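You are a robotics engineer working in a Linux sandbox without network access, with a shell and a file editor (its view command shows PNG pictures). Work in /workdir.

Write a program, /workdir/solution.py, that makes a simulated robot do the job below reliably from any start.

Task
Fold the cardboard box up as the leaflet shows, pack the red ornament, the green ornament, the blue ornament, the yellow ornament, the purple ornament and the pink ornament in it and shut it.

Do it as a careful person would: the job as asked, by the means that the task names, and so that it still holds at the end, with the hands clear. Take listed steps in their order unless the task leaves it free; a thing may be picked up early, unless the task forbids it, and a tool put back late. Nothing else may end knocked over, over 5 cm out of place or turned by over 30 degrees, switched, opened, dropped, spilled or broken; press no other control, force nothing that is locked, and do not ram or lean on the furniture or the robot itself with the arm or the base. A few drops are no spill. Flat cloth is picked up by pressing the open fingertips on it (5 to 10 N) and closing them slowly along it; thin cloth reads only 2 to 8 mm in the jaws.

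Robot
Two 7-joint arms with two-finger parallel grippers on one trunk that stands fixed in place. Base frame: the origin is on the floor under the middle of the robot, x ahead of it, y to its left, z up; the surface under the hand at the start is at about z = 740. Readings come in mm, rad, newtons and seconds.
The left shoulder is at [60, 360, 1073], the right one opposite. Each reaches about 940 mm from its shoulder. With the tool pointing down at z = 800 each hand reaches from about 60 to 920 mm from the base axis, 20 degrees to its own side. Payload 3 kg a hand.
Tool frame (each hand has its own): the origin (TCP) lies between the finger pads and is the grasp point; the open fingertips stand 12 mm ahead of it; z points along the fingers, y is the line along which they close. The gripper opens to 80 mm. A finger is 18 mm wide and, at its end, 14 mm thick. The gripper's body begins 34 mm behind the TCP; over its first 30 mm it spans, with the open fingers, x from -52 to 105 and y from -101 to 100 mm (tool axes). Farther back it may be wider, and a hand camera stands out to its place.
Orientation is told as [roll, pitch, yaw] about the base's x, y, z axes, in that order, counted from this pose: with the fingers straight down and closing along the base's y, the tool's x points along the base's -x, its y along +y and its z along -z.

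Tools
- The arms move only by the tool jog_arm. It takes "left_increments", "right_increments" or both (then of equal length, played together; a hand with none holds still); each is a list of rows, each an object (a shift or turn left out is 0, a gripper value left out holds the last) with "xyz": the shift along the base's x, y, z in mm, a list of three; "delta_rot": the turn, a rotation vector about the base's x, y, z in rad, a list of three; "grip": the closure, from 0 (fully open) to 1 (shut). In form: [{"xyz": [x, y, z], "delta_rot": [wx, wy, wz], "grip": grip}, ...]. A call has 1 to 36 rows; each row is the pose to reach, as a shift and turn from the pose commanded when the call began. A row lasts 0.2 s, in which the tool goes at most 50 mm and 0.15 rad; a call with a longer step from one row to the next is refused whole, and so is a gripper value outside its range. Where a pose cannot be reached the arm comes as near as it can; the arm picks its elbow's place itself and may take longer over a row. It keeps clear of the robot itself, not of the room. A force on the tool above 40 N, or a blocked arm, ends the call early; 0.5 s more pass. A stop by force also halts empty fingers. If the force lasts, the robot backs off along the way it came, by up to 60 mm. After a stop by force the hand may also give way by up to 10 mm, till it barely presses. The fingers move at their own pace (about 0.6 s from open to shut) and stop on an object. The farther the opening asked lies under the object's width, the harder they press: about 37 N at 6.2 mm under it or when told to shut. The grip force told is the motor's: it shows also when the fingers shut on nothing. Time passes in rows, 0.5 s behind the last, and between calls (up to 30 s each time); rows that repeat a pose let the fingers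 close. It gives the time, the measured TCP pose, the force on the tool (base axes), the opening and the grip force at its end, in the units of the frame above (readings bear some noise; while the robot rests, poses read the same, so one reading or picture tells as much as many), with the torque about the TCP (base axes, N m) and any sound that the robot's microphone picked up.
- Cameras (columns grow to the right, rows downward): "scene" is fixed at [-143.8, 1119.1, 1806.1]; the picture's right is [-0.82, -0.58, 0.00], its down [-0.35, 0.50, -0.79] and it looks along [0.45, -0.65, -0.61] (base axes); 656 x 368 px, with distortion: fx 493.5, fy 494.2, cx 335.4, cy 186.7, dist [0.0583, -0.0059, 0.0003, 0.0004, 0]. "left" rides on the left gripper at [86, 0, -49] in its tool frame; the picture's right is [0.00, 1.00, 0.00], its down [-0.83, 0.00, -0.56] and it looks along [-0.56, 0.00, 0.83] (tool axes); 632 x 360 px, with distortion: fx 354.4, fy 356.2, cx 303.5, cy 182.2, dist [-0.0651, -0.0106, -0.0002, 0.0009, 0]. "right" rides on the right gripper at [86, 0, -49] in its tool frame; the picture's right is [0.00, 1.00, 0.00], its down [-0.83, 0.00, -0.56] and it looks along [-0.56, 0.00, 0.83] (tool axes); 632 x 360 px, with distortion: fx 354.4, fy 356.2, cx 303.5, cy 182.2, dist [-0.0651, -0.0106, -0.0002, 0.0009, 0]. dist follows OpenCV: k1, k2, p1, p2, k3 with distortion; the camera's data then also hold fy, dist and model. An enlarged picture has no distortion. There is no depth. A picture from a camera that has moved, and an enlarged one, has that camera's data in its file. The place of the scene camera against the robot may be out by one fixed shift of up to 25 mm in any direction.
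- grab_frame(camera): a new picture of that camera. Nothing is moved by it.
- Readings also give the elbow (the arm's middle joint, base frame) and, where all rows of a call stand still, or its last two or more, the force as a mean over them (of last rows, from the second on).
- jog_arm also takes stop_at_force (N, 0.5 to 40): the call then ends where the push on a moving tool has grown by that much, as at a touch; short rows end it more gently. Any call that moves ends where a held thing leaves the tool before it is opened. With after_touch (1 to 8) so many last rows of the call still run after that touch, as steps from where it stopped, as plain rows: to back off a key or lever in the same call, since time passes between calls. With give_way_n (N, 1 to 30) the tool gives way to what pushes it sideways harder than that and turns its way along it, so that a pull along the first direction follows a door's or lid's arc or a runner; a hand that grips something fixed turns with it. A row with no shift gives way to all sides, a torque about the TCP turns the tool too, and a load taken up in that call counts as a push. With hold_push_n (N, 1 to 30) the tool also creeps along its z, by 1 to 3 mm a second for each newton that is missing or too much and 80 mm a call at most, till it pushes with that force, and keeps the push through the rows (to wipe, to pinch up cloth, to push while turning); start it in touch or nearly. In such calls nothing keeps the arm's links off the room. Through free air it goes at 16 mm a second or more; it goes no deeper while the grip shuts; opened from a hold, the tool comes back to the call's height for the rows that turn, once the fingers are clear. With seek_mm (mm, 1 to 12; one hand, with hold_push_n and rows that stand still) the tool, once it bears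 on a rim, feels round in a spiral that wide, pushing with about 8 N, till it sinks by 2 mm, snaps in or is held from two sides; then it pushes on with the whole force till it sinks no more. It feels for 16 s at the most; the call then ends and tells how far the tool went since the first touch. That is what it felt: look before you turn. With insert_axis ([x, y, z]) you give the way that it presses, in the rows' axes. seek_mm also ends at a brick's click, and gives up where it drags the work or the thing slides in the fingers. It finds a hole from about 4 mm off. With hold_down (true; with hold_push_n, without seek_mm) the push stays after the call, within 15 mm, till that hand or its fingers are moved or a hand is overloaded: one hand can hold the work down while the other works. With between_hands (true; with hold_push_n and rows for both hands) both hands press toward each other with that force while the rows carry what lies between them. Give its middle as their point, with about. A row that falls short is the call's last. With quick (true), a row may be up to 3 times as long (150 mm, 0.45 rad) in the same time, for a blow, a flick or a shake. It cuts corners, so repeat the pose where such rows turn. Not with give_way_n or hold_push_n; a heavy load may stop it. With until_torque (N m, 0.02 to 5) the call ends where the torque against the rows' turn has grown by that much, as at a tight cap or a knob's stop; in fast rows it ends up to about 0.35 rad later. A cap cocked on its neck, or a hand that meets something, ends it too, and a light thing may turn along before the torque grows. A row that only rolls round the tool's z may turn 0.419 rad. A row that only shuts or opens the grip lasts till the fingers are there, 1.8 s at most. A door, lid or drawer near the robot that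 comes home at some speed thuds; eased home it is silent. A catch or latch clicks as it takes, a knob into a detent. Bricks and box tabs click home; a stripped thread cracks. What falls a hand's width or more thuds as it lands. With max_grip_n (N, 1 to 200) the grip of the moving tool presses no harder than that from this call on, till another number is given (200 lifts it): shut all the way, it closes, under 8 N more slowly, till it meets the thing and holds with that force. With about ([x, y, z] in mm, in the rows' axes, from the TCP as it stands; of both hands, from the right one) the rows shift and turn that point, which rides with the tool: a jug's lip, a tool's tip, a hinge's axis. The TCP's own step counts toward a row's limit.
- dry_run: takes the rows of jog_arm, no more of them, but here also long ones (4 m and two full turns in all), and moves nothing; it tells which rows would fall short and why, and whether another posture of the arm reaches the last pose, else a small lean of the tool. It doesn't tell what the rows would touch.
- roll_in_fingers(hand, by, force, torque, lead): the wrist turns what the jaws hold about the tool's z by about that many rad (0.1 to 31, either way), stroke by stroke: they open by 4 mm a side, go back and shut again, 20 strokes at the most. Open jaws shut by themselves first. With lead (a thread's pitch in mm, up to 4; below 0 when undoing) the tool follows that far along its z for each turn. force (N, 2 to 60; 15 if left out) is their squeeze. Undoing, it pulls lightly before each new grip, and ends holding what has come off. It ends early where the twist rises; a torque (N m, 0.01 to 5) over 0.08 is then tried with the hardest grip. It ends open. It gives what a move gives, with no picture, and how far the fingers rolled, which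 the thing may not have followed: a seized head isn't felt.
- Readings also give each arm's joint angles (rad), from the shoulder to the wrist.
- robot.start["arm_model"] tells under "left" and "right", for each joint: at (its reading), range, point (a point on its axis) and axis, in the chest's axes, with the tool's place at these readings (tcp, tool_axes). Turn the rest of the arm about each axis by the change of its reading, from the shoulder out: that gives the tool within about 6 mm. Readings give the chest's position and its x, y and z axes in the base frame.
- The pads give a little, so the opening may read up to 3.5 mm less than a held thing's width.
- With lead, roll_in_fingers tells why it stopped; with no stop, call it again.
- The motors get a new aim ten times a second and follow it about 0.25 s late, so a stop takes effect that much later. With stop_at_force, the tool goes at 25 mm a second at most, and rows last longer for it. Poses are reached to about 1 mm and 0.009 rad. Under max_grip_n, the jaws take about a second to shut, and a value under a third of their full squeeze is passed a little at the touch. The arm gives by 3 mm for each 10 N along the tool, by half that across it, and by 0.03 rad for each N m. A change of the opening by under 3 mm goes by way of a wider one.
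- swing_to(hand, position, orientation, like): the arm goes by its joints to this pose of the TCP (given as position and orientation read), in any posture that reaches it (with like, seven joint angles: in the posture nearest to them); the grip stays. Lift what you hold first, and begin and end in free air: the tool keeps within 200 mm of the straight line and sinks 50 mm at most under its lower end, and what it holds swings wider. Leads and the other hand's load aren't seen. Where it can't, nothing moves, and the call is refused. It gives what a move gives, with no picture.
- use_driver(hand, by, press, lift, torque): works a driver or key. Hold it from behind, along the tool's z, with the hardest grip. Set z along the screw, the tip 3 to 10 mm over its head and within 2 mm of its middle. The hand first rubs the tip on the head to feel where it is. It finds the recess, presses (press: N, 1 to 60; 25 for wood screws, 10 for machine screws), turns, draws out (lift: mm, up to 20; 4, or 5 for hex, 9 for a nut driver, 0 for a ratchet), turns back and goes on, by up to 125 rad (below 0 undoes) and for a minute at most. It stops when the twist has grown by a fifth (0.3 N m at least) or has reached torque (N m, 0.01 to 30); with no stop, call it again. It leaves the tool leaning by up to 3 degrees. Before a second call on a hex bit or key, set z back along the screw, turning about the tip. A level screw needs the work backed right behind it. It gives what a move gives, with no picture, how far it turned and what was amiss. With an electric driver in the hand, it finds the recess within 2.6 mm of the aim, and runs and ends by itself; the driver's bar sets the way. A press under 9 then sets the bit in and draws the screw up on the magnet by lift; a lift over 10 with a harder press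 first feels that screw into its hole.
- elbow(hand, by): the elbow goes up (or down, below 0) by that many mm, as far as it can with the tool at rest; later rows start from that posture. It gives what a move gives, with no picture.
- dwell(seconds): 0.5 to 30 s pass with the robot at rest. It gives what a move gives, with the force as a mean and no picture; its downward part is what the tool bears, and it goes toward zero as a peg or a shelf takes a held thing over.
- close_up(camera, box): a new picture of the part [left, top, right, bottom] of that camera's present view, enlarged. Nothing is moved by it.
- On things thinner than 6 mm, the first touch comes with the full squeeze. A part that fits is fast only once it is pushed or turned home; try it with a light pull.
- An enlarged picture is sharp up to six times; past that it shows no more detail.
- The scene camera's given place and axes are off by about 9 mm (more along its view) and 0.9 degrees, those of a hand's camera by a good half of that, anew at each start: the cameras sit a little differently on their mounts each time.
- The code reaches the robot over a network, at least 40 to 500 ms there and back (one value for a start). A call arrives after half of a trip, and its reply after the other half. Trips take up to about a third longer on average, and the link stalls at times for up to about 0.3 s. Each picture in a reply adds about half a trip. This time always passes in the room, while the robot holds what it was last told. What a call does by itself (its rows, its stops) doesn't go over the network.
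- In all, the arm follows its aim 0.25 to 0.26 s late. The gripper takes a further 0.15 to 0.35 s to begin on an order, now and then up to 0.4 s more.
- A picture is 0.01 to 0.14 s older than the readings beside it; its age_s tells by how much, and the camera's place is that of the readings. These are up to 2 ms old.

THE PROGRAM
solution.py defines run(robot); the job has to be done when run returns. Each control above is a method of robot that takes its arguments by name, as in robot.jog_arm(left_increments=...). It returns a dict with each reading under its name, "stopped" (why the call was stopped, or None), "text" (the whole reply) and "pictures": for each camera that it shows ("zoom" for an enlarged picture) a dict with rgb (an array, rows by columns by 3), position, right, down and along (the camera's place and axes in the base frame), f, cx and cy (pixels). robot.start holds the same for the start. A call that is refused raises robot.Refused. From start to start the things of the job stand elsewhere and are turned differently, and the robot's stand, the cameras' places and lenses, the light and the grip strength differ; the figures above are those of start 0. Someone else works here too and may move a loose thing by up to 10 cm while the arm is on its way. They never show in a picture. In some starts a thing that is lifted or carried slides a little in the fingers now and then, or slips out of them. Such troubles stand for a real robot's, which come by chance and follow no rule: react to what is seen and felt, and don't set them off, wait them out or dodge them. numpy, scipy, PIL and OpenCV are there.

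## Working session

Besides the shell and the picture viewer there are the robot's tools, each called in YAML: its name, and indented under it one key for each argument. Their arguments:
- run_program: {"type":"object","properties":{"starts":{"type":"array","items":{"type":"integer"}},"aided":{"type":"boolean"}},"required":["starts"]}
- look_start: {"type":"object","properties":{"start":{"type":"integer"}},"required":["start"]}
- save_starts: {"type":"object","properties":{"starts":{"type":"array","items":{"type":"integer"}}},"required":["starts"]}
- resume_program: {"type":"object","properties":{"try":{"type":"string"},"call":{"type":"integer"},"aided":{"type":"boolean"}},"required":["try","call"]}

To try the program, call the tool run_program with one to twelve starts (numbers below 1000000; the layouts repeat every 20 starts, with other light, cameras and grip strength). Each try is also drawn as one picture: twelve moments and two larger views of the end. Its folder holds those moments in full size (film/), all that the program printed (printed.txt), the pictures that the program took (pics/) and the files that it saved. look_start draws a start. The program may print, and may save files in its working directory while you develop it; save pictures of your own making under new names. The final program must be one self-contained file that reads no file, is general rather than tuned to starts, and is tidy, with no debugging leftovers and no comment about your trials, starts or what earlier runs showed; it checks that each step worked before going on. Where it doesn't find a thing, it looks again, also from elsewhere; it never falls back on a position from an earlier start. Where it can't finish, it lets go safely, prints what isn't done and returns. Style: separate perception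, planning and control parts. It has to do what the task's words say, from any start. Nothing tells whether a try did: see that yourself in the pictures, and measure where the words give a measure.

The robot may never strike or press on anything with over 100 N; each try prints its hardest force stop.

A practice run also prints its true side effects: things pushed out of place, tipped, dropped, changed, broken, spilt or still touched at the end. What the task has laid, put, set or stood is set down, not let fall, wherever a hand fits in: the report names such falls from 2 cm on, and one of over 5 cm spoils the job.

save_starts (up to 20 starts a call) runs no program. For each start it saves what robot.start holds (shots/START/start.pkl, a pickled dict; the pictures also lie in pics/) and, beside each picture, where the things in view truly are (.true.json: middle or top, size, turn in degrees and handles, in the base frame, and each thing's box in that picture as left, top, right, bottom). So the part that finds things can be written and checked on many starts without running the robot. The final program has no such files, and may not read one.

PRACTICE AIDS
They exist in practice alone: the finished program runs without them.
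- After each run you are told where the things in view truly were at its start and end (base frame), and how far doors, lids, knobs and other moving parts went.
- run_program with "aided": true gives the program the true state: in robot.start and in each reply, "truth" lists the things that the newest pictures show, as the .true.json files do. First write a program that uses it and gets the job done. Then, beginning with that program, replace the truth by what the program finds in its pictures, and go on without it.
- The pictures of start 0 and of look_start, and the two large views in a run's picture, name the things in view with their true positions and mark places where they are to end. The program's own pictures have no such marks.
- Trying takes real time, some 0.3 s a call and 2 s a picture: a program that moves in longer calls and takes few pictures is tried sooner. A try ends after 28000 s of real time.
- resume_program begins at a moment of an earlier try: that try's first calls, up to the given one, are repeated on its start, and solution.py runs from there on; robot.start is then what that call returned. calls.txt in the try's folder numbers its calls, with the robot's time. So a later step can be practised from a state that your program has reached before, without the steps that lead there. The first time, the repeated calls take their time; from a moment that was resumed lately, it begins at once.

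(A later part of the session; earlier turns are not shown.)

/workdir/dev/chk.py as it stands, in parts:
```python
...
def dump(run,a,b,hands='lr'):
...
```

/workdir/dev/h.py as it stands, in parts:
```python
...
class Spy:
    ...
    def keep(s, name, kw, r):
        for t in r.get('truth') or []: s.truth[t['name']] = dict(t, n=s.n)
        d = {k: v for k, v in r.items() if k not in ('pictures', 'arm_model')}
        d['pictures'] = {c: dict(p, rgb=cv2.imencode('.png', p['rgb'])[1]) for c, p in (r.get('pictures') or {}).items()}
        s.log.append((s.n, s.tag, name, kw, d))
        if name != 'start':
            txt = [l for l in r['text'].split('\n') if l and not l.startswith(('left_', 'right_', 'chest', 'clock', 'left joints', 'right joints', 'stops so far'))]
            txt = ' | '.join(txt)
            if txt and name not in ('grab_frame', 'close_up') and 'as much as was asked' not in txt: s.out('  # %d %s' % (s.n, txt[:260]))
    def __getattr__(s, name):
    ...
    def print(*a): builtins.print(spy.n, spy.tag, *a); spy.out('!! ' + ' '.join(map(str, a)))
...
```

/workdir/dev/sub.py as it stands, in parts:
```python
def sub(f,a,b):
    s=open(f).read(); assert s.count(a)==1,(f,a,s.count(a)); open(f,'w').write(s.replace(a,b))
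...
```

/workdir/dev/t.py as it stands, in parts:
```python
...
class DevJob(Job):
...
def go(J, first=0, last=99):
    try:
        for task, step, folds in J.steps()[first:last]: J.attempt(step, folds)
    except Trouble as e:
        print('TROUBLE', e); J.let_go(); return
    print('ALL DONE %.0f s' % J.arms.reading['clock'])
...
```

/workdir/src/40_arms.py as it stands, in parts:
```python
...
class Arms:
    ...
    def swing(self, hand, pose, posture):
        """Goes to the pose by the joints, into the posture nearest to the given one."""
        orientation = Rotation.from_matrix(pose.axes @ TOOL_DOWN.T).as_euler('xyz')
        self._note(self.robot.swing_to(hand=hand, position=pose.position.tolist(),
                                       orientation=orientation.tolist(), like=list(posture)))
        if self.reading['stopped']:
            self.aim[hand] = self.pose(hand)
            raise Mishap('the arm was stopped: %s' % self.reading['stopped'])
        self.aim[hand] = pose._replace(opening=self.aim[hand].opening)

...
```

```bash
cd /workdir; awk '{print $1,$2,$4}' runs/079_start49/calls.txt | sed -n 95,225p | tr '\n' ';' | sed 's/jog_arm/j/g; s/grab_frame/G/g; s/swing_to/S/g'; echo; ls runs/079_start49/pics | sed -n 1,200p | tr '\n' ' ' | sed 's/[0-9]*_[a-z]*.json//g'; echo; for s in 41 44 47; do cat runs/079_start$s/printed.txt | head -5; done; cat dev/t.py; cat dev/d3.py; cat dev/h.py
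```

```text
95 168.9 j;96 171.3 j;97 172.6 S;98 172.7 G;99 178.3 j;100 179.9 j;101 181.6 j;102 183.2 j;103 184.8 j;104 186.5 j;105 188.1 j;106 189.2 j;107 191.0 j;108 191.9 S;109 192.0 G;110 200.3 j;111 202.4 j;112 203.4 j;113 204.6 j;114 207.0 j;115 208.3 j;116 209.7 j;117 212.2 j;118 214.0 j;119 215.4 j;120 216.8 j;121 218.8 j;122 220.2 j;123 222.2 j;124 223.6 j;125 225.2 j;126 226.8 j;127 227.8 j;128 228.6 j;129 229.8 j;130 230.7 j;131 232.5 j;132 233.4 S;133 234.5 S;134 234.6 G;135 234.8 G;136 238.9 j;137 239.0 G;138 239.2 G;139 240.7 j;140 242.6 j;141 244.3 j;142 248.3 j;143 249.3 j;144 251.3 j;145 253.4 j;146 254.8 j;147 256.0 j;148 257.2 j;149 258.5 j;150 259.7 j;151 261.7 j;152 262.9 j;153 264.7 j;154 265.5 j;155 267.4 j;156 268.4 j;157 270.2 j;158 271.2 S;159 272.8 S;160 273.0 G;161 273.1 G;162 277.0 j;163 277.1 G;164 277.3 G;165 278.8 j;166 280.6 j;167 282.2 j;168 286.4 j;169 287.6 j;170 288.6 j;171 289.9 j;172 292.1 j;173 293.3 j;174 294.6 j;175 295.8 j;176 297.0 j;177 299.5 j;178 300.7 j;179 301.7 j;180 302.6 j;181 304.4 j;182 305.4 j;183 307.2 j;184 308.1 S;185 309.7 S;186 309.9 G;187 310.0 G;188 314.1 j;189 314.2 G;190 314.4 G;191 316.0 j;192 317.8 j;193 319.4 j;194 323.5 j;195 324.7 j;196 325.7 j;197 327.0 j;198 329.4 j;199 330.6 j;200 331.9 j;201 333.1 j;202 334.3 j;203 336.4 j;204 337.6 j;205 338.7 j;206 339.6 j;207 341.6 j;208 342.4 j;209 344.4 j;210 345.3 S;211 346.8 S;212 346.9 G;213 347.1 G;214 351.0 j;215 351.9 S;216 352.8 S;217 352.9 G;218 353.1 G;219 356.9 j;220 357.8 S;221 358.7 S;
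 000_left.png  000_right.png  000_scene.png  002_left.png  005_left.png  006_right.png  008_left.png  009_right.png  012_left.png  013_right.png  022_left.png  023_right.png  025_left.png  026_right.png  034_left.png  035_right.png  038_left.png  039_right.png  057_left.png  058_right.png  061_left.png  062_right.png  080_left.png  081_right.png  084_left.png  085_right.png  098_left.png  103_left.png  104_right.png  106_left.png  107_right.png  121_right.png  134_right.png  162_left.png  163_right.png  166_left.png  167_right.png  191_left.png  192_right.png  194_left.png  195_right.png  219_left.png  220_right.png  222_left.png  223_right.png  247_left.png  248_right.png  253_left.png  254_right.png 
Try 1: the arm was stopped: stopped in row 10 (left hand): the force on the tool passed its limit at 40 N (the readings are from after the stop); the commanded pose is now the measured one.
The box is folded, packed and shut.
Try 1: the arm was stopped: stopped in row 13 (left hand): the force on the tool passed its limit at 40 N (the readings are from after the stop); the commanded pose is now the measured one.
The box is folded, packed and shut.
Try 1: the arm was stopped: stopped in row 25 (left hand): the force on the tool passed its limit at 40 N (the readings are from after the stop); the commanded pose is now the measured one.
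The box is folded, packed and shut.


# ---- dev: the real program, with the truth printed beside its estimates
def tname(n): return 'cardboard box ' + n.replace(' wing', ' lid wing').replace('flap', 'lid flap')
def short(n): return ''.join(w[0] for w in n.split())
_fit = fit_box
def fit_box(*a, **k):
    r = _fit(*a, **k); fit_box.found = r[1]; fit_box.box = r[0]; return r
class DevJob(Job):
    def __init__(s, robot):
        super().__init__(robot); s.spy = robot
    def say(s, what):
        T = s.spy.truth; e = ''
        if 'cardboard box' in T:
            B = s.spy.box(); f = fit_box.box.frame; e = 'err %s %.1f' % (B.to_local(f.origin)[:2], f.angle - B.angle)
        s.spy.out('%3d %4.0fs %s found %.2f %s' % (s.spy.n, s.arms.reading['clock'], what, fit_box.found, e))
    def look(s, hands, expected=None):
        try: super().look(hands, expected)
        finally:
            T = s.spy.truth; s.spy.state(s)
            s.say('look %s ' % ''.join(h[0] for h in hands) + ' '.join('%s %.0f/%s' % (short(n), s.box.folds[n], '%.0f' % T[tname(n)]['now'] + '?' * (T[tname(n)]['n'] <= s.spy.n - len(hands)) if tname(n) in T else '-') for n in expected or ()))
    def check_place(s, hands):
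        try: return super().check_place(hands)
        finally: s.spy.state(s); s.say('check')
    def note_ornaments(s, *a):
        r = super().note_ornaments(*a); T = s.spy.truth; F = s.faces(); out = []
        for c in r:
            t = T.get(c + ' ornament'); p = s.box.frame.to_base(F[c])
            out.append('%s %s' % (c[:3], p - t['centre'] - vec(0, 0, 8) if t else F[c]))
        s.spy.out('%3d orn ' % s.spy.n + ' '.join(out) + (' | ' + ' '.join(str(np.round(p[:2]).astype(int)) for p in s.packed.values()) if len(r) == 6 else '')); return r
    def attempt(s, step, folds, **k):
        f = getattr(step, 'func', step); s.spy.tag = ' '.join([f.__name__] + [str(x) for x in getattr(step, 'args', ())]); s.spy.out('== ' + s.spy.tag)
        return super().attempt(step, folds, **k)
def go(J, first=0, last=99):
    try:
        for task, step, folds in J.steps()[first:last]: J.attempt(step, folds)
    except Trouble as e:
        print('TROUBLE', e); J.let_go(); return
    print('ALL DONE %.0f s' % J.arms.reading['clock'])
def resumed(robot, run, call):
    """job state as it was at that call of that run"""
    J = DevJob(robot); S = [s for n, s in pickle.load(open('/workdir/runs/%s/states.pkl' % run, 'rb')) if n <= call][-1]
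    J.box = Box(Frame(*S['frame']), S['folds']); J.holder, J.grasp, J.loose, J.packed = S['holder'], S.get('grasp'), S['loose'], S['packed']
    if J.box.folds['inner wall'] > 80: J.box = J.box.folded({'front wall': 90, 'wall top': 81, 'inner wall': 99})
    J.room = S['room'] if 'room' in S else (S['ff'][0] - 170, S['ff'][0] + 277, S['ff'][1])
    for h in HANDS: J.cameras[h].mount, J.cameras[h].white = S['cams'][h]
    return J
def tell(J, what=''):
    B = J.spy.box(); o = ''
    for h in HANDS:
        p = J.arms.pose(h); o += ' | %s %s F%s' % (h[0], B.to_local(p.position + TIP * p.axes[:, 2]), np.round(J.arms.force(h) @ B.axes).astype(int))
    T = ' '.join(short(k[14:]) + '%.0f' % t['now'] for k, t in sorted(J.spy.truth.items()) if 'now' in t and t['n'] == J.spy.n and abs(t['now']) > .6)
    J.spy.out('%d %s%s %s box %s' % (J.spy.n, what, o, T, J.box.frame.to_local(vec(*J.spy.truth['cardboard box']['centre']))))
def main(robot):
    go(DevJob(robot))


# ---------------- dev harness ----------------
import pickle, time
np.set_printoptions(precision=1, suppress=True, linewidth=200)
class Spy:
    """wraps the robot, logs every call"""
    def __init__(s, robot):
        s.r = robot; s.Refused = robot.Refused; s.start = robot.start; s.log = []; s.truth = {}; s.n = 0; s.tag = ''; s.lines = []; s.states = []
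        s.keep('start', {}, robot.start)
    def keep(s, name, kw, r):
        for t in r.get('truth') or []: s.truth[t['name']] = dict(t, n=s.n)
        d = {k: v for k, v in r.items() if k not in ('pictures', 'arm_model')}
        d['pictures'] = {c: dict(p, rgb=cv2.imencode('.png', p['rgb'])[1]) for c, p in (r.get('pictures') or {}).items()}
        s.log.append((s.n, s.tag, name, kw, d))
        if name != 'start':
            txt = [l for l in r['text'].split('\n') if l and not l.startswith(('left_', 'right_', 'chest', 'clock', 'left joints', 'right joints', 'stops so far'))]
            txt = ' | '.join(txt)
            if txt and name not in ('grab_frame', 'close_up') and 'as much as was asked' not in txt: s.out('  # %d %s' % (s.n, txt[:260]))
    def __getattr__(s, name):
        def call(**kw):
            s.n += 1
            try: r = getattr(s.r, name)(**kw)
            except s.Refused as e:
                print('  # REFUSED', s.n, name, e); s.n -= 1; raise
            s.keep(name, kw, r); return r
        return call
    def out(s, t): s.lines.append(t)
    def state(s, J):
        fr = lambda f: (*f.origin[:2], f.angle)
        s.states.append((s.n, dict(frame=fr(J.box.frame), folds=dict(J.box.folds), holder=J.holder, grasp=J.grasp, loose=dict(J.loose), packed=dict(J.packed),
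             room=J.room, cams={h: (c.mount.copy(), c.white) for h, c in J.cameras.items()})))
    def save(s):
        pickle.dump(s.log, open('log.pkl', 'wb')); pickle.dump(s.states, open('states.pkl', 'wb')); open('dev.txt', 'w').write('\n'.join(s.lines) + '\n')
    def box(s):
        t = s.truth['cardboard box']; return Frame(t['centre'][0], t['centre'][1], t['yaw'] + 90)
    def angles(s):
        return ' '.join(''.join(w[0] for w in k.split()[2:]) + (':' if t['n'] >= s.n - 1 else '?') + '%.0f' % t['now'] for k, t in sorted(s.truth.items()) if 'now' in t and abs(t['now']) > 0.6)
def run(robot):
    global print
    spy = Spy(robot); import builtins
    def print(*a): builtins.print(spy.n, spy.tag, *a); spy.out('!! ' + ' '.join(map(str, a)))
    try: main(spy)
    except Trouble as e: print('TROUBLE', e)
    finally: spy.save()
```

View /workdir/runs/079_start49/film.png

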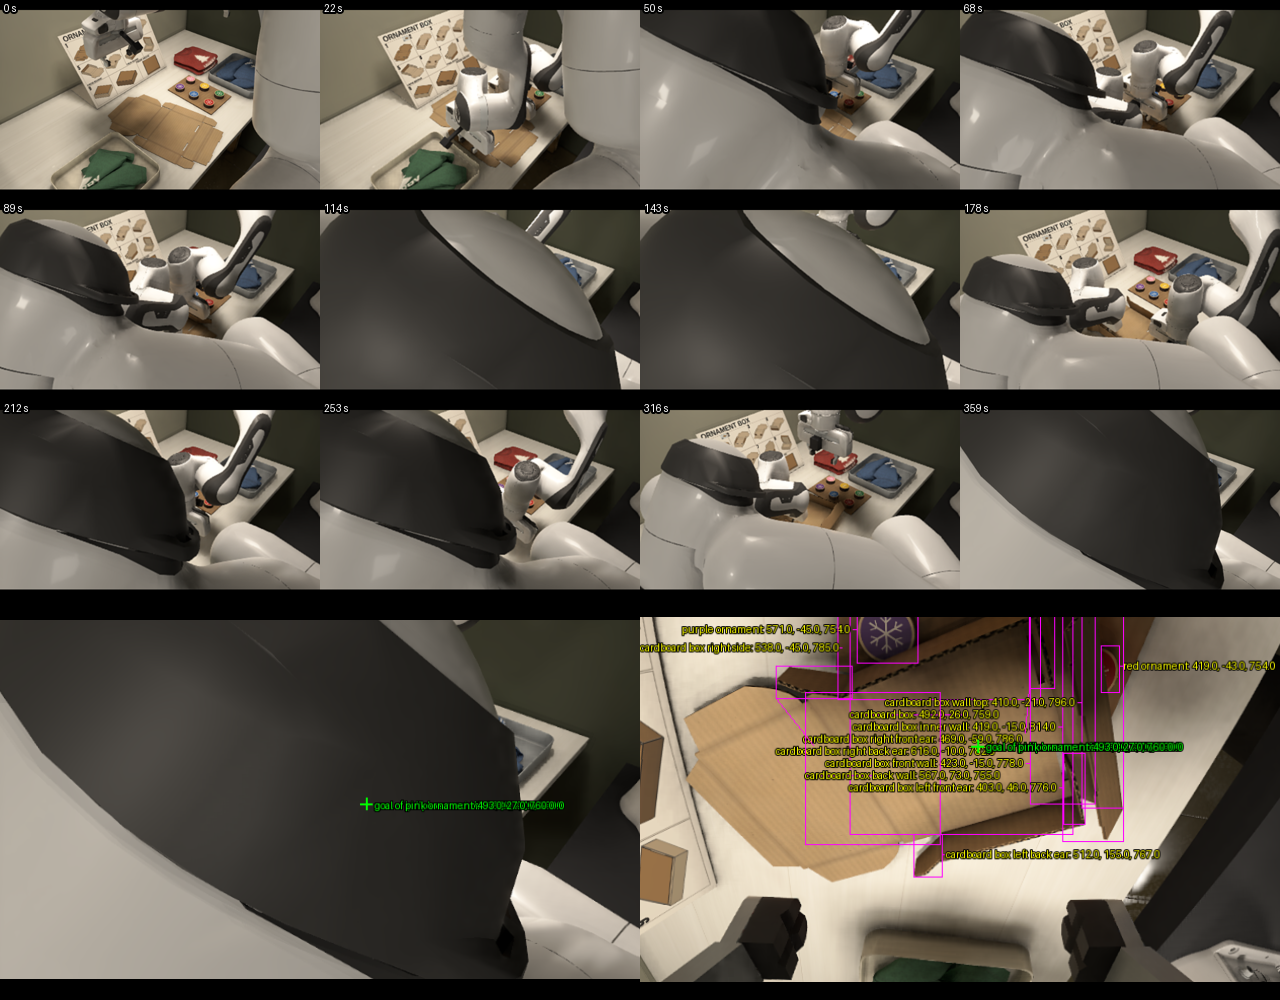

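```bash
cd /workdir; ls runs/079_start49/pics | grep -c png; python3 - <<'E'
import cv2,numpy as np
P='runs/079_start49/pics/'
ims=[cv2.imread(P+n) for n in ['134_right.png','162_left.png','163_right.png','191_left.png']]
cv2.imwrite('m.png',np.vstack([np.hstack(ims[:2]),np.hstack(ims[2:])]))
E
sed -n 1,145p src/10_model.py
```

```text
49


# ======================================================================================
# The box as the leaflet shows it: card panels joined by creases
# ======================================================================================

PLY = 1.4                                       # half the card's thickness
HALF_LENGTH, HALF_WIDTH = 69.0, 86.5            # the base, from its middle to its creases
SIDE_HEIGHT, WALL_HEIGHT, WALL_TOP = 38.5, 39.0, 6.0
EAR_HINGE, LID_LENGTH, LID_HALF_WIDTH = 66.0, 128.0, 82.0
ORNAMENT_RADIUS, ORNAMENT_HEIGHT = 21.0, 16.0

# In the flat blank a panel hangs on its parent at a crease that lies so far out in that direction.
Panel = namedtuple('Panel', 'parent outward crease outline')


def cut_blank():
    def symmetric(*half):
        return vec(*half, *[(u, -v) for u, v in reversed(half)])

    def ear(length):
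        return vec((65.7, 89.4), (65.7, 123.1), (45.7 + length, 123.1), (65.7 + length, 113), (65.7 + length, 89.4))

    panels = {
        'base': Panel(None, U, 0, symmetric((-69.1, 86.5), (69.1, 86.5))),
        'front wall': Panel('base', -U, 69.1, symmetric((-109, 86.8), (-69.1, 86.8))),
        'wall top': Panel('front wall', -U, 108.2, symmetric((-115, 83.4), (-108.2, 83.4))),
        'inner wall': Panel('wall top', -U, 115, symmetric((-151.7, 80.4), (-115, 83.4))),
        'back wall': Panel('base', U, 69.1, symmetric((69.1, 86), (109, 86))),
        'lid': Panel('back wall', U, 108.2, symmetric((108.2, 82.5), (235.8, 82.5))),
        'flap': Panel('lid', U, 235.6, symmetric((235.6, 77.1), (266.2, 65.2)))}
    side_wall = vec((-66.6, 86.5), (-66.6, 125), (66.6, 125), (66.6, 86.5))
    tab = vec((-151.7, 30), (-154.7, 32), (-154.7, 63), (-151.7, 65))
    wing = vec((113.5, 82), (116.6, 91), (123.6, 98.7), (133.8, 105.6), (147.3, 112.7), (216.7, 112.7), (228.9, 82))
    for hand, side in SIDE.items():
        panels[hand + ' side'] = Panel('base', side * V, 86.5, side_wall * (1, side))
        panels[hand + ' front ear'] = Panel(hand + ' side', -U, 65.7, ear(50.3) * (-1, side))
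        panels[hand + ' back ear'] = Panel(hand + ' side', U, 65.7, ear(45.9) * (1, side))
        panels[hand + ' tab'] = Panel('inner wall', -U, 151.7, tab * (1, side))
        panels[hand + ' wing'] = Panel('lid', side * V, 82, wing * (1, side))
    return panels


PANELS = cut_blank()
NAMES = list(PANELS)


class Box:
    """Where the box stands and how far each panel is folded up."""

    def __init__(self, frame, folds=None):
        self.frame, self.folds = frame, {**dict.fromkeys(NAMES, 0.0), **(folds or {})}

    def folded(self, folds):
        return Box(self.frame, {**self.folds, **folds})

    def placed(self, frame):
        return Box(frame, self.folds)

    def placements(self):
        """Rotations and shifts that take each panel from the flat blank to the base frame."""
        done = {None: (self.frame.axes, self.frame.to_base(PLY * W))}
        for name, panel in PANELS.items():
            axes, shift = done[panel.parent]
            fold = turn((panel.outward[1], -panel.outward[0], 0), self.folds[name])
            hinge = panel.crease * panel.outward
            done[name] = axes @ fold, shift + axes @ (hinge - fold @ hinge)
        return np.array([done[name][0] for name in NAMES]), np.array([done[name][1] for name in NAMES])

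    def locate(self, panels, points):
        """Points of the flat blank, each on the panel with that index, in the base frame."""
        axes, shifts = self.placements()
        return np.einsum('nij,nj->ni', axes[panels], points) + shifts[panels]


def outline_normals(outline):
    """The outward normal of each edge of a convex outline."""
    step = np.roll(outline, -1, 0) - outline
    normals = unit(step[:, ::-1] * (1, -1))
    return normals * np.sign(np.sum(normals * (outline - outline.mean(0)), 1))[:, None]


def prism(outline, low, high):
    """A convex solid as planes (normal, offset), always nine of them."""
    normals = outline_normals(outline)
    planes = [(*n, 0, n @ p) for n, p in zip(normals, outline)] + [(0, 0, -1, -low)]
    return vec(*planes, *[(0, 0, 1, high)] * (9 - len(planes)))


def moved_solids(solids, axes, shifts):
    normals = solids[..., :3] @ np.swapaxes(axes, -1, -2)
    return np.dstack([normals, solids[..., 3] + np.sum(normals * shifts[..., None, :], -1)])


def sample_edges(spacing=4.0):
    """Points along all panel outlines: the panel's index, the point, the way along and the way out."""
    rows = []
    for index, panel in enumerate(PANELS.values()):
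        for start, end, out in zip(panel.outline, np.roll(panel.outline, -1, 0), outline_normals(panel.outline)):
            count = int(np.linalg.norm(end - start) / spacing)
            rows += [(index, *(start + (end - start) * (k + 0.5) / count), 0, *unit(end - start), 0, *out, 0)
                     for k in range(count)]
    rows = np.array(rows)
    return rows[:, 0].astype(int), rows[:, 1:4], rows[:, 4:7], rows[:, 7:]


def sample_faces(spacing=5.0):
    """Points all over the panels: the panel's index and the point."""
    grid = np.mgrid[-160:270:spacing, -125:125:spacing, 0:1].reshape(3, -1).T
    panels, points = np.nonzero(np.all(PANEL_SOLIDS[..., :3] @ grid.T < PANEL_SOLIDS[..., 3:], 1))
    return np.concatenate([panels, EDGE_PANEL]), np.concatenate([grid[points], EDGE_POINT])


def block(x0, x1, y0, y1, z0, z1):
    return prism(vec((x0, y0), (x0, y1), (x1, y1), (x1, y0)), z0, z1)


PANEL_SOLIDS = np.array([prism(panel.outline, -PLY, PLY) for panel in PANELS.values()])
EDGE_PANEL, EDGE_POINT, EDGE_ALONG, EDGE_OUT = sample_edges()
EDGE_IS_CUT = np.all([(EDGE_PANEL == k) | np.any((EDGE_POINT + 0.45 * EDGE_OUT) @ solid[:, :3].T > solid[:, 3] + 0.3, 1)
                      for k, solid in enumerate(PANEL_SOLIDS)], 0)
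CARD_PANEL, CARD_POINT = sample_faces()

# The hand in its tool frame.
OPEN, SHUT = 80.0, 0.0
TIP, HALF_FINGER, FINGER = 12.0, 9.0, 14.0      # fingertip ahead of the TCP, half width, thickness
CAMERA_PLACE, CAMERA_SLANT = (86.0, 0.0, -49.0), 34.2
FINGER_SOLIDS = np.array([block(-HALF_FINGER, HALF_FINGER, 0, FINGER, -34, TIP),
                          prism(vec((0, -5.5), (FINGER, -5.5), (26.5, -27), (26.5, -34), (0, -34)),
                                -HALF_FINGER, HALF_FINGER)[:, [2, 0, 1, 3]]])
BODY_SOLIDS = np.array([block(-20, 20, -101, 101, -45, -34), block(-31, 31, -101, 101, -115, -45),
                        block(-52, 0, -25, 25, -90, -45), block(0, 106, -26, 26, -90, -34), block(-57, 57, -57, 57, -330, -105)])


def hand_solids(pose, with_body=True):
    """The two fingers and, if wanted, the gripper's body, its camera and the wrist."""
    finger = moved_solids(FINGER_SOLIDS, np.eye(3), pose.opening / 2 * V)
    parts = [finger, finger * (1, -1, 1, 1)] + [BODY_SOLIDS] * with_body
    return moved_solids(np.concatenate(parts), pose.axes, pose.position)


def clearance(pose, points):
    """How far the hand stays from the nearest of the points."""
    solids = hand_solids(pose)
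    return np.min(np.max(solids[..., :3] @ points.T - solids[..., 3:], 1))
```

View /workdir/m.png

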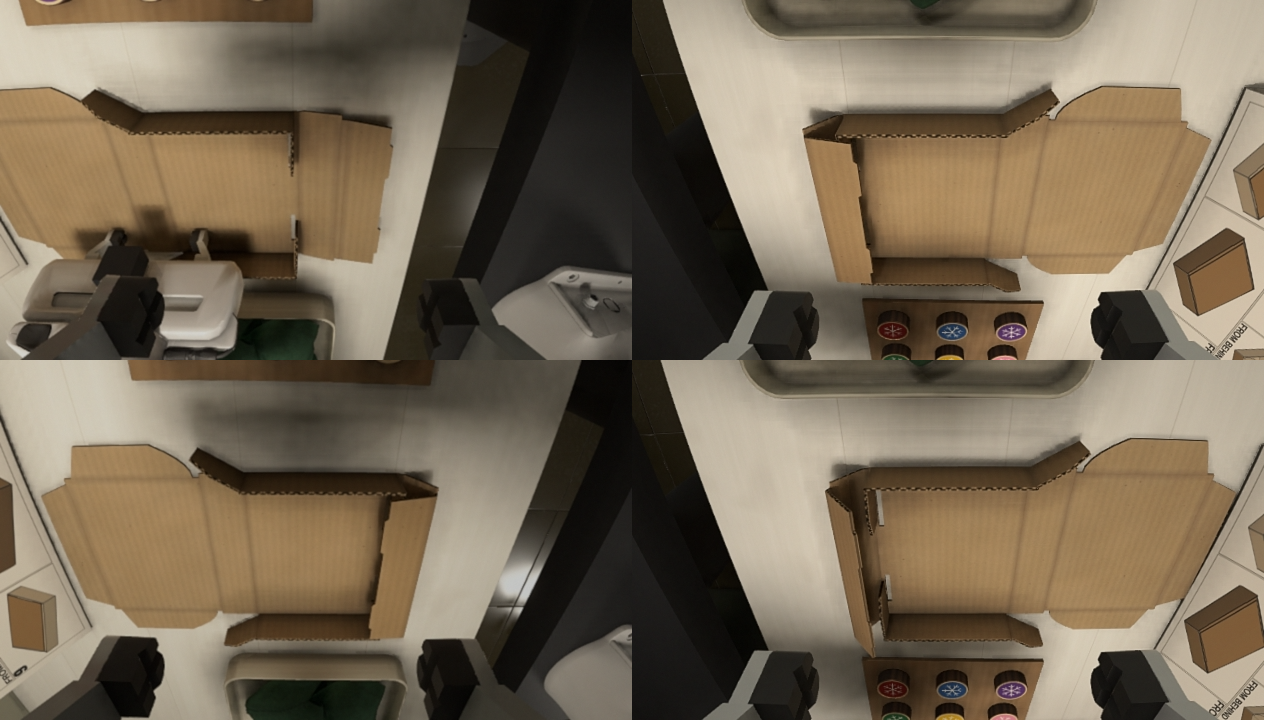

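```bash
cd /workdir; cat > dev/d5.py <<'E'
def main(robot):
    go(DevJob(robot), 0, 8)
E
python3 - <<'E'
exec(open('/workdir/dev/sub.py').read())
E
./mk2 dev/t.py dev/d5.py; cat dev/sub.py
```

```text
def sub(f,a,b):
    s=open(f).read(); assert s.count(a)==1,(f,a,s.count(a)); open(f,'w').write(s.replace(a,b))
H,M,V,R,O,P,A,B,J=['/workdir/src/'+n+'.py' for n in '00_head 10_model 20_perception 22_room 24_ornaments 30_planning 40_arms 50_bench 60_job'.split()]
def between(F,a,b,new):
    s=open(F).read(); i=s.index(a); j=s.index(b,i); open(F,'w').write(s[:i]+new+s[j:])
```

run_program:
  starts: [49,43,41,47]
  aided: true

```text
start 49: the program ran to its end; ended at 227 s after 129 calls; force stops 0; side effects: none; picture: runs/080_start49/film.png
truly, at the start (base frame, mm): cardboard box middle [432.0, 150.0, 741.0], turned -78.0 degrees; red ornament middle [419.0, -43.0, 754.0], turned -91.0 degrees; cardboard box inside top [433.0, 150.0, 743.0], turned -78.0 degrees; green ornament middle [418.0, -119.0, 754.0], turned -74.0 degrees; blue ornament middle [495.0, -44.0, 754.0], turned -57.0 degrees; yellow ornament middle [494.0, -120.0, 754.0], turned -40.0 degrees; purple ornament middle [571.0, -45.0, 754.0], turned -23.0 degrees; pink ornament middle [570.0, -121.0, 754.0], turned -6.0 degrees; cardboard box lid flap middle [678.0, 201.0, 741.0], turned to 0.0 degrees (shut 90.0, open 0.0); cardboard box lid middle [600.0, 185.0, 741.0], turned to 0.0 degrees (shut 90.0, open 0.0); cardboard box left lid wing middle [583.0, 280.0, 741.0], turned to 0.0 degrees (shut 90.0, open 0.0); cardboard box right lid wing middle [622.0, 91.0, 741.0], turned to 0.0 degrees (shut 90.0, open 0.0); cardboard box back wall middle [519.0, 168.0, 741.0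], turned to -0.0 degrees (shut 90.0, open 0.0); box leaflet middle [834.0, 65.0, 873.0], turned -90.0 degrees; cardboard box left back ear middle [496.0, 271.0, 741.0], turned to 0.0 degrees (shut 90.0, open 0.0); blue t-shirt middle [427.0, -310.0, 766.0]
truly, at the end (base frame, mm): cardboard box middle [460.0, 152.0, 742.0], turned -89.0 degrees; red ornament middle [419.0, -43.0, 754.0], turned -91.0 degrees; cardboard box inside top [462.0, 152.0, 743.0], turned -89.0 degrees; green ornament middle [418.0, -119.0, 754.0], turned -74.0 degrees; blue ornament middle [495.0, -44.0, 754.0], turned -57.0 degrees; yellow ornament middle [494.0, -120.0, 754.0], turned -40.0 degrees; purple ornament middle [571.0, -45.0, 754.0], turned -23.0 degrees; pink ornament middle [570.0, -121.0, 754.0], turned -6.0 degrees; cardboard box right side middle [462.0, 66.0, 761.0], turned to 90.8 degrees (shut 90.0, open 0.0); cardboard box left side middle [459.0, 238.0, 761.0], turned to 91.6 degrees (shut 90.0, open 0.0); cardboard box left back ear middle [543.0, 252.0, 761.0], turned to -33.1 degrees (shut 90.0, open 0.0); cardboard box right back ear middle [548.0, 57.0, 761.0], turned to -28.0 degrees (shut 90.0, open 0.0); cardboard box wall top middle [394.0, 151.0, 781.0], turned to 80.0 degrees (shut 90.0, open 0.0); drying board middle [495.0, -82.0, 743.0], turned -91.0 degrees; cardboard box inner wall middle [398.0, 151.0, 763.0], turned to 98.8 degrees (shut 90.0, open 0.0); green t-shirt middle [451.0, 434.0, 766.0]
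truly, parts that move: cardboard box lid flap turns from 90 (shut) to 0 (open) degrees: 0 at the start, 0 to 0 on the way, 0 at the end; cardboard box lid turns from 90 (shut) to 0 (open) degrees: 0 at the start, 0 to 0 on the way, -0 at the end; cardboard box left lid wing turns from 90 (shut) to 0 (open) degrees: 0 at the start, 0 to 0.3 on the way, 0.3 at the end; cardboard box right lid wing turns from 90 (shut) to 0 (open) degrees: 0 at the start, 0 to 0.2 on the way, 0.2 at the end; cardboard box back wall turns from 90 (shut) to 0 (open) degrees: -0 at the start, -0 to 0.1 on the way, 0 at the end; cardboard box left back ear turns from 90 (shut) to 0 (open) degrees: 0 at the start, -70.6 to 0.2 on the way, -33.1 at the end; cardboard box inner wall turns from 90 (shut) to 0 (open) degrees: 0 at the start, -0.6 to 113 on the way, 98.8 at the end; cardboard box wall top turns from 90 (shut) to 0 (open) degrees: -0 at the start, -0.9 to 98.9 on the way, 80 at the end
129 roll_front ALL DONE 226 s

start 43: the program ran to its end; ended at 285 s after 157 calls; force stops 0; side effects: none; picture: runs/080_start43/film.png
truly, at the start (base frame, mm): cardboard box middle [524.0, 150.0, 741.0], turned -96.0 degrees; red ornament middle [423.0, -48.0, 754.0], turned -90.0 degrees; cardboard box inside top [525.0, 150.0, 743.0], turned -96.0 degrees; green ornament middle [423.0, -124.0, 754.0], turned -73.0 degrees; blue ornament middle [499.0, -48.0, 754.0], turned -56.0 degrees; yellow ornament middle [499.0, -124.0, 754.0], turned -39.0 degrees; purple ornament middle [575.0, -48.0, 754.0], turned -22.0 degrees; pink ornament middle [575.0, -124.0, 754.0], turned -5.0 degrees; blue t-shirt middle [477.0, -310.0, 766.0]; grey tray middle [468.0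, -310.0, 760.0], turned 90.0 degrees; cardboard box back wall middle [612.0, 140.0, 741.0], turned to 0.0 degrees (shut 90.0, open 0.0); cardboard box left back ear middle [623.0, 245.0, 741.0], turned to 0.0 degrees (shut 90.0, open 0.0); cardboard box left lid wing middle [708.0, 226.0, 742.0], turned to 0.0 degrees (shut 90.0, open 0.0); cardboard box lid middle [695.0, 131.0, 742.0], turned to 0.0 degrees (shut 90.0, open 0.0); drying board middle [499.0, -86.0, 743.0], turned -90.0 degrees; cardboard box left side middle [536.0, 256.0, 741.0], turned to 0.0 degrees (shut 90.0, open 0.0)
truly, at the end (base frame, mm): cardboard box middle [502.0, 150.0, 741.0], turned -90.0 degrees; red ornament middle [423.0, -48.0, 754.0], turned -90.0 degrees; cardboard box inside top [504.0, 150.0, 743.0], turned -90.0 degrees; green ornament middle [423.0, -124.0, 754.0], turned -73.0 degrees; blue ornament middle [499.0, -48.0, 754.0], turned -56.0 degrees; yellow ornament middle [499.0, -124.0, 754.0], turned -39.0 degrees; purple ornament middle [575.0, -48.0, 754.0], turned -22.0 degrees; pink ornament middle [575.0, -124.0, 754.0], turned -5.0 degrees; cardboard box left side middle [503.0, 236.0, 761.0], turned to 91.6 degrees (shut 90.0, open 0.0); cardboard box right side middle [502.0, 64.0, 761.0], turned to 90.7 degrees (shut 90.0, open 0.0); cardboard box left back ear middle [587.0, 248.0, 761.0], turned to -33.5 degrees (shut 90.0, open 0.0); cardboard box right back ear middle [588.0, 54.0, 761.0], turned to -25.2 degrees (shut 90.0, open 0.0); cardboard box wall top middle [436.0, 150.0, 781.0], turned to 80.6 degrees (shut 90.0, open 0.0); drying board middle [499.0, -86.0, 743.0], turned -90.0 degrees; cardboard box inner wall middle [440.0, 150.0, 762.0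], turned to 98.2 degrees (shut 90.0, open 0.0); cardboard box front wall middle [433.0, 150.0, 761.0], turned to 89.3 degrees (shut 90.0, open 0.0)
truly, parts that move: cardboard box back wall turns from 90 (shut) to 0 (open) degrees: 0 at the start, 0 to 0.1 on the way, 0 at the end; cardboard box left back ear turns from 90 (shut) to 0 (open) degrees: 0 at the start, -70.9 to 0.1 on the way, -33.5 at the end; cardboard box left lid wing turns from 90 (shut) to 0 (open) degrees: 0 at the start, 0 to 0.3 on the way, 0.3 at the end; cardboard box lid turns from 90 (shut) to 0 (open) degrees: 0 at the start, 0 to 0 on the way, -0 at the end; cardboard box left side turns from 90 (shut) to 0 (open) degrees: 0 at the start, 0 to 160.4 on the way, 91.6 at the end; cardboard box right side turns from 90 (shut) to 0 (open) degrees: 0 at the start, 0 to 155.9 on the way, 90.7 at the end; cardboard box right back ear turns from 90 (shut) to 0 (open) degrees: 0 at the start, -55.3 to 0.2 on the way, -25.2 at the end; cardboard box right front ear turns from 90 (shut) to 0 (open) degrees: -0 at the start, -54.9 to 156.5 on the way, 89.5 at the end
127 roll_front Try 1: the tabs did not click home.
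157 roll_front ALL DONE 284 s

start 41: the program ran to its end; ended at 263 s after 124 calls; force stops 0; side effects: none; picture: runs/080_start41/film.png
truly, at the start (base frame, mm): cardboard box middle [458.0, 119.0, 741.0], turned -102.0 degrees; red ornament middle [376.0, -87.0, 754.0], turned -87.0 degrees; cardboard box inside top [460.0, 119.0, 743.0], turned -102.0 degrees; green ornament middle [380.0, -162.0, 754.0], turned -70.0 degrees; blue ornament middle [452.0, -83.0, 754.0], turned -53.0 degrees; yellow ornament middle [456.0, -159.0, 754.0], turned -36.0 degrees; purple ornament middle [528.0, -79.0, 754.0], turned -19.0 degrees; pink ornament middle [532.0, -155.0, 754.0], turned -2.0 degrees; blue t-shirt middle [427.0, -360.0, 766.0]; drying board middle [454.0, -121.0, 743.0], turned -87.0 degrees; folded red t-shirt middle [663.0, -322.0, 770.0], turned -89.0 degrees; grey tray middle [418.0, -360.0, 760.0], turned 90.0 degrees; folded red t-shirt middle [658.0, -318.0, 750.0], turned -91.0 degrees; cardboard box left lid wing middle [649.0, 178.0, 741.0], turned to 0.0 degrees (shut 90.0, open 0.0); cardboard box left back ear middle [566.0, 205.0, 741.0], turned to 0.0 degrees (shut 90.0, open 0.0); cardboard box lid middle [626.0, 84.0, 741.0], turned to 0.0 degrees (shut 90.0, open 0.0)
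truly, at the end (base frame, mm): cardboard box middle [463.0, 108.0, 742.0], turned -90.0 degrees; red ornament middle [376.0, -87.0, 754.0], turned -87.0 degrees; cardboard box inside top [465.0, 108.0, 743.0], turned -90.0 degrees; green ornament middle [380.0, -162.0, 754.0], turned -70.0 degrees; blue ornament middle [452.0, -83.0, 754.0], turned -53.0 degrees; yellow ornament middle [456.0, -159.0, 754.0], turned -36.0 degrees; purple ornament middle [528.0, -79.0, 754.0], turned -19.0 degrees; pink ornament middle [532.0, -155.0, 754.0], turned -2.0 degrees; cardboard box right side middle [463.0, 22.0, 761.0], turned to 91.7 degrees (shut 90.0, open 0.0); cardboard box left side middle [463.0, 194.0, 761.0], turned to 91.8 degrees (shut 90.0, open 0.0); cardboard box right back ear middle [547.0, 10.0, 761.0], turned to -32.7 degrees (shut 90.0, open 0.0); cardboard box left back ear middle [547.0, 206.0, 761.0], turned to -33.4 degrees (shut 90.0, open 0.0); cardboard box wall top middle [397.0, 108.0, 781.0], turned to 81.4 degrees (shut 90.0, open 0.0); drying board middle [454.0, -121.0, 743.0], turned -87.0 degrees; cardboard box inner wall middle [401.0, 108.0, 762.0], turned to 97.4 degrees (shut 90.0, open 0.0); green t-shirt middle [451.0, 385.0, 766.0]
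truly, parts that move: cardboard box left lid wing turns from 90 (shut) to 0 (open) degrees: 0 at the start, 0 to 0.3 on the way, 0.3 at the end; cardboard box left back ear turns from 90 (shut) to 0 (open) degrees: 0 at the start, -69.6 to 0.1 on the way, -33.4 at the end; cardboard box lid turns from 90 (shut) to 0 (open) degrees: 0 at the start, 0 to 0 on the way, -0 at the end; cardboard box right back ear turns from 90 (shut) to 0 (open) degrees: 0 at the start, -68.8 to 0.1 on the way, -32.7 at the end; cardboard box right lid wing turns from 90 (shut) to 0 (open) degrees: 0 at the start, 0 to 0.3 on the way, 0.3 at the end; cardboard box right side turns from 90 (shut) to 0 (open) degrees: 0 at the start, 0 to 159.7 on the way, 91.7 at the end; cardboard box left front ear turns from 90 (shut) to 0 (open) degrees: 0 at the start, -69.2 to 155.4 on the way, 89.5 at the end; cardboard box left side turns from 90 (shut) to 0 (open) degrees: 0 at the start, 0 to 159.9 on the way, 91.8 at the end
124 roll_front ALL DONE 262 s

start 47: the program ran to its end; ended at 113 s after 86 calls; force stops 3, the hardest at 47 N; side effects: none; picture: runs/080_start47/film.png
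truly, at the start (base frame, mm): cardboard box middle [459.0, 135.0, 741.0], turned -80.0 degrees; red ornament middle [410.0, -44.0, 754.0], turned -83.0 degrees; cardboard box inside top [461.0, 135.0, 743.0], turned -80.0 degrees; green ornament middle [419.0, -119.0, 754.0], turned -66.0 degrees; blue ornament middle [485.0, -35.0, 754.0], turned -49.0 degrees; yellow ornament middle [494.0, -110.0, 754.0], turned -32.0 degrees; purple ornament middle [561.0, -26.0, 754.0], turned -15.0 degrees; pink ornament middle [570.0, -102.0, 754.0], turned 2.0 degrees; blue t-shirt middle [427.0, -310.0, 766.0]; folded red t-shirt middle [663.0, -272.0, 770.0], turned -89.0 degrees; grey tray middle [418.0, -310.0, 760.0], turned 90.0 degrees; folded red t-shirt middle [657.0, -268.0, 750.0], turned -91.0 degrees; cardboard box lid middle [628.0, 165.0, 741.0], turned to 0.0 degrees (shut 90.0, open 0.0); cardboard box back wall middle [546.0, 151.0, 741.0], turned to -0.0 degrees (shut 90.0, open 0.0); cardboard box left lid wing middle [614.0, 261.0, 741.0], turned to 0.0 degrees (shut 90.0, open 0.0); cardboard box left back ear middle [527.0, 255.0, 741.0], turned to 0.0 degrees (shut 90.0, open 0.0)
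truly, at the end (base frame, mm): cardboard box middle [452.0, 167.0, 742.0], turned -89.0 degrees; red ornament middle [410.0, -44.0, 754.0], turned -83.0 degrees; cardboard box inside top [454.0, 167.0, 743.0], turned -89.0 degrees; blue ornament middle [485.0, -35.0, 754.0], turned -49.0 degrees; purple ornament middle [561.0, -26.0, 754.0], turned -15.0 degrees; cardboard box left side middle [450.0, 267.0, 756.0], turned to 47.6 degrees (shut 90.0, open 0.0); cardboard box left back ear middle [538.0, 268.0, 756.0], turned to 0.1 degrees (shut 90.0, open 0.0); cardboard box right side middle [455.0, 61.0, 744.0], turned to 6.5 degrees (shut 90.0, open 0.0); cardboard box right back ear middle [543.0, 63.0, 744.0], turned to 0.1 degrees (shut 90.0, open 0.0); cardboard box left front ear middle [360.0, 264.0, 756.0], turned to 0.0 degrees (shut 90.0, open 0.0); green t-shirt middle [452.0, 433.0, 766.0]; cardboard box right front ear middle [365.0, 59.0, 744.0], turned to -0.3 degrees (shut 90.0, open 0.0); drying board middle [490.0, -73.0, 743.0], turned -83.0 degrees; cream tray middle [462.0, 434.0, 760.0], turned -90.0 degrees; cardboard box back wall middle [541.0, 169.0, 741.0], turned to 0.1 degrees (shut 90.0, open 0.0); cardboard box right lid wing middle [629.0, 75.0, 742.0], turned to 0.0 degrees (shut 90.0, open 0.0)
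truly, parts that move: cardboard box lid turns from 90 (shut) to 0 (open) degrees: 0 at the start, 0 to 0 on the way, 0 at the end; cardboard box back wall turns from 90 (shut) to 0 (open) degrees: -0 at the start, -0 to 0.1 on the way, 0.1 at the end; cardboard box left lid wing turns from 90 (shut) to 0 (open) degrees: 0 at the start, 0 to 0 on the way, 0 at the end; cardboard box left back ear turns from 90 (shut) to 0 (open) degrees: 0 at the start, 0 to 0.1 on the way, 0.1 at the end; cardboard box right side turns from 90 (shut) to 0 (open) degrees: 0 at the start, 0 to 10.2 on the way, 6.5 at the end; cardboard box inner wall turns from 90 (shut) to 0 (open) degrees: 0 at the start, 0 to 0 on the way, 0 at the end; cardboard box wall top turns from 90 (shut) to 0 (open) degrees: -0 at the start, -0 to -0 on the way, -0 at the end; cardboard box right front ear turns from 90 (shut) to 0 (open) degrees: 0 at the start, -0.3 to 0.1 on the way, -0.3 at the end
23 lift_sides Try 1: the arm was stopped: stopped in row 25 (left hand): the force on the tool passed its limit at 40 N (the readings are from after the stop); the commanded pose is now the measured one.
42 lift_sides Try 2: the right side stands at 7 degrees.
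57 lift_sides Try 3: the right side stands at 7 degrees.
66 lift_sides Try 4: the arm was stopped: stopped in row 4 (left hand): the force on the tool passed its limit at 40 N (the readings are from after the stop); the commanded pose is now the measured one.
79 lift_sides Try 5: the arm was stopped: stopped in row 4 (left hand): the force on the tool passed its limit at 47 N (the readings are from after the stop); the commanded pose is now the measured one.
79 lift_sides TROUBLE it went wrong 5 times
```

```bash
cd /workdir; cat > /tmp/a.py <<'E'
exec(open('/workdir/dev/chk.py').read())
print(open('runs/080_start47/dev.txt').read()[:2500])
dump('080_start47',12,66)
E
timeout 200 python3 /tmp/a.py | cut -c1-200
```

```text
== survey
== square_up
 11   11s check found 0.93 err [-0.2 -0.6] 0.2
 18   26s look lr  found 1.00 err [ 0.6 -0.9] -0.2
== lift_sides
 21   28s check found 1.00 err [ 0.2 -0.9] -0.3
  # 23 stopped in row 25 (left hand): the force on the tool passed its limit at 40 N (the readings are from after the stop); the commanded pose is now the measured one
!! Try 1: the arm was stopped: stopped in row 25 (left hand): the force on the tool passed its limit at 40 N (the readings are from after the stop); the commanded pose is now the measured one.
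 32   44s look lr ls 13/14 rs 6/6 found 0.94 err [ 0.5 -0.9] 0.2
 35   47s check found 0.84 err [ 0.1 -1.2] 0.1
 42   61s look lr ls 47/46 rs 7/7 found 0.91 err [ 0.1 -0.5] 0.5
!! Try 2: the right side stands at 7 degrees.
 47   65s look lr ls 47/46 rs 7/7 found 0.91 err [-0.1 -0.7] 0.5
 50   69s check found 0.83 err [-0.2 -0.8] 0.3
 57   83s look lr ls 48/48 rs 7/6 found 0.90 err [ 0.9 -1. ] 0.4
!! Try 3: the right side stands at 7 degrees.
 62   88s look lr ls 48/48 rs 7/6 found 0.90 err [ 0.7 -1. ] 0.5
 65   91s check found 0.81 err [ 0.7 -1.1] 0.2
  # 66 stopped in row 4 (left hand): the force on the tool passed its limit at 40 N (the readings are from after the stop); the commanded pose is now the measured one
!! Try 4: the arm was stopped: stopped in row 4 (left hand): the force on the tool passed its limit at 40 N (the readings are from after the stop); the commanded pose is now the measured one.
 75  100s look lr ls 48/48 rs 7/6 found 0.91 err [ 0.8 -0.8] 0.5
 78  104s check found 0.76 err [ 0.5 -1.2] 0.2
  # 79 stopped in row 4 (left hand): the force on the tool passed its limit at 47 N (the readings are from after the stop); the commanded pose is now the measured one
!! Try 5: the arm was stopped: stopped in row 4 (left hand): the force on the tool passed its limit at 47 N (the readings are from after the stop); the commanded pose is now the measured one.
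!! TROUBLE it went wrong 5 times

12 jog l11r11  | l [  0.1 114.5   4.2] o47.8 F[-2  3  8] | r [   0.5 -115.1    4.1] o48.0 F[-1 -1  8]  
13 jog l28r28  | l [  5.  115.8   4.1] o47.8 F[ 0 -1  8] | r [  -6.1 -113.3    4.4] o47.8 F[ 2 -3  7]  
14 jog l6r6  | l [ 21.1 126.1 223.9] o80.1 F[-1  0  0] | r [  21.8 -123.7  220.4] o79.9 F[0 0 0]  
15 swi   | l [ 19.2 126.1 223.4] o80.1 F[0 0 0] | r [  21.4 -122.5  220.8] o79.9 F[ 0  0 -1]  
16 swi   | l [ 18.9 126.7 223.6] o80.1 F[ 0 -1  1] | r [  18.7 -123.1  222.9] o79.9 F[0 0 0]  
19 jog l4r4  | l [ -1.8 138.6  88.2] o47.8 F[0 0 0] | r [  -1.3 -139.5   93.2] o47.7 F[0 0 0]  
22 jog l11r11  | l [  0.4 137.3   1.4] o47.8 F[-1  2  4] | r [   0.4 -139.5    1.6] o48.2 F[0 0 3]  
23 jog l33r33  | l [  1.2 130.6  21.4] o47.8 F[-1  5  1] | r [   0.2 -133.2   19.8] o48.1 F[ 0 -5 -1] rs10 ls26 stopped in row 25 (left hand): the force on the to
24 jog l2  | l [  3.2 126.2  22. ] o55.9 F[0 1 0] | r [   2.2 -133.9   21. ] o48.1 F[-1  0  0] ls14 rs6 
25 jog l1  | l [  2.  123.3  60.6] o55.9 F[0 0 1] | r [   2.1 -134.2   21.1] o48.1 F[-1  0  0] rs6 ls14 
26 jog r2  | l [  2.1 123.   60.3] o55.9 F[ 0 -1  0] | r [   2. -134.   21.] o55.8 F[0 0 0] rs6 ls14 
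27 jog r1  | l [  2.2 123.2  60.3] o55.9 F[0 0 0] | r [   4.4 -132.6   59.8] o55.8 F[0 0 0] ls14 rs6 
28 jog l5r5  | l [ 21.4 120.4 223.5] o80.2 F[ 0  1 -1] | r [  21.1 -127.2  225.6] o79.9 F[-1  0 -1] ls14 rs6 
29 swi   | l [ 22.  121.1 222.8] o80.2 F[-1  0  1] | r [  21.2 -127.3  226.5] o79.9 F[ 0  0 -1] ls14 rs6 
30 swi   | l [ 21.8 121.1 222.6] o80.2 F[0 1 1] | r [  20.8 -128.8  223. ] o79.9 F[0 1 0] ls14 rs6 
33 jog l5r5  | l [  0.9 136.9  89.7] o48.0 F[0 0 1] | r [  -1.3 -139.    90.2] o48.0 F[0 0 1] ls14 rs6 
36 jog l11r11  | l [ -0.  137.7   1.7] o48.2 F[0 0 5] | r [   1.4 -139.4    1.5] o48.0 F[0 0 2] ls14 rs6 
37 jog l33r33  | l [  2.3 132.4  48.5] o48.2 F[0 0 0] | r [   2.2 -141.9   50.8] o48.0 F[1 0 0] ls46 rs7 
38 jog l5r5  | l [ 22.4 118.8 222.3] o80.1 F[0 0 0] | r [  24.8 -130.4  223.6] o80.0 F[0 0 0] ls46 rs7 
39 swi   | l [ 22.4 120.3 222.9] o80.1 F[-1  1  0] | r [  24.5 -130.4  223.1] o80.0 F[0 0 0] ls46 rs7 
40 swi   | l [ 22.4 120.4 222.8] o80.1 F[ 0 -1  0] | r [  23.2 -130.1  222.9] o80.0 F[0 0 0] ls46 rs7 
43 jog l2r2  | l [ 18.7 124.7 223. ] o80.1 F[ 0 -1  0] | r [  21.2 -126.   223.5] o80.0 F[0 0 0] ls46 rs7 
44 swi   | l [ 18.7 124.7 223. ] o80.1 F[-1 -1  0] | r [  21.1 -126.   223.4] o80.0 F[0 0 0] ls46 rs7 
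45 swi   | l [ 18.7 124.7 223. ] o80.1 F[0 0 0] | r [  21.1 -126.   223.4] o80.0 F[0 0 1] ls46 rs7 
48 jog l4r4  | l [ -1.  138.3  90.6] o48.1 F[ 0  1 -1] | r [   1.5 -138.9   90.2] o48.0 F[ 1  0 -1] ls46 rs7 
51 jog l11r11  | l [ -1.9 137.7   1.5] o47.7 F[0 0 3] | r [   1.3 -139.1    1.5] o48.4 F[-2  1  5] rs7 ls46 
52 jog l33r33  | l [  4.7 131.5  50.1] o47.9 F[0 0 0] | r [   3.4 -143.6   50.7] o47.8 F[0 0 0] ls48 rs6 
53 jog l5r5  | l [ 26.8 118.7 221.6] o80.1 F[ 0  0 -2] | r [  22.4 -129.8  224.2] o79.9 F[ 0  0 -1] ls48 rs6 
54 swi   | l [ 24.9 118.7 222.6] o80.1 F[1 0 0] | r [  22.2 -129.9  225. ] o79.9 F[0 0 0] ls48 rs6 
55 swi   | l [ 24.9 118.7 222.7] o80.1 F[1 0 0] | r [  22.8 -130.9  222.9] o79.9 F[1 0 0] ls48 rs6 
58 jog l2r2  | l [ 20.3 123.9 222.8] o80.1 F[0 0 0] | r [  21.2 -125.9  223.1] o79.9 F[0 0 0] ls48 rs6 
59 swi   | l [ 20.3 124.2 222.7] o80.1 F[ 0  0 -1] | r [  21.3 -126.   223.1] o79.9 F[-1  0  0] ls48 rs6 
60 swi   | l [ 20.4 124.1 222.7] o80.1 F[ 0 -1 -1] | r [  21.3 -126.   223. ] o79.9 F[-2  1  0] ls48 rs6 
63 jog l4r4  | l [ -2.3 136.1  89.3] o48.0 F[0 0 0] | r [   1.8 -140.7   90.6] o48.0 F[0 0 0] ls48 rs6 
66 jog l11r11  | l [ -0.7 137.9  39.2] o47.7 F[1 0 3] | r [   0.7 -138.9   38.8] o48.0 F[ 0 -1  1] ls48 rs6 stopped in row 4 (left hand): the force on the too
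```

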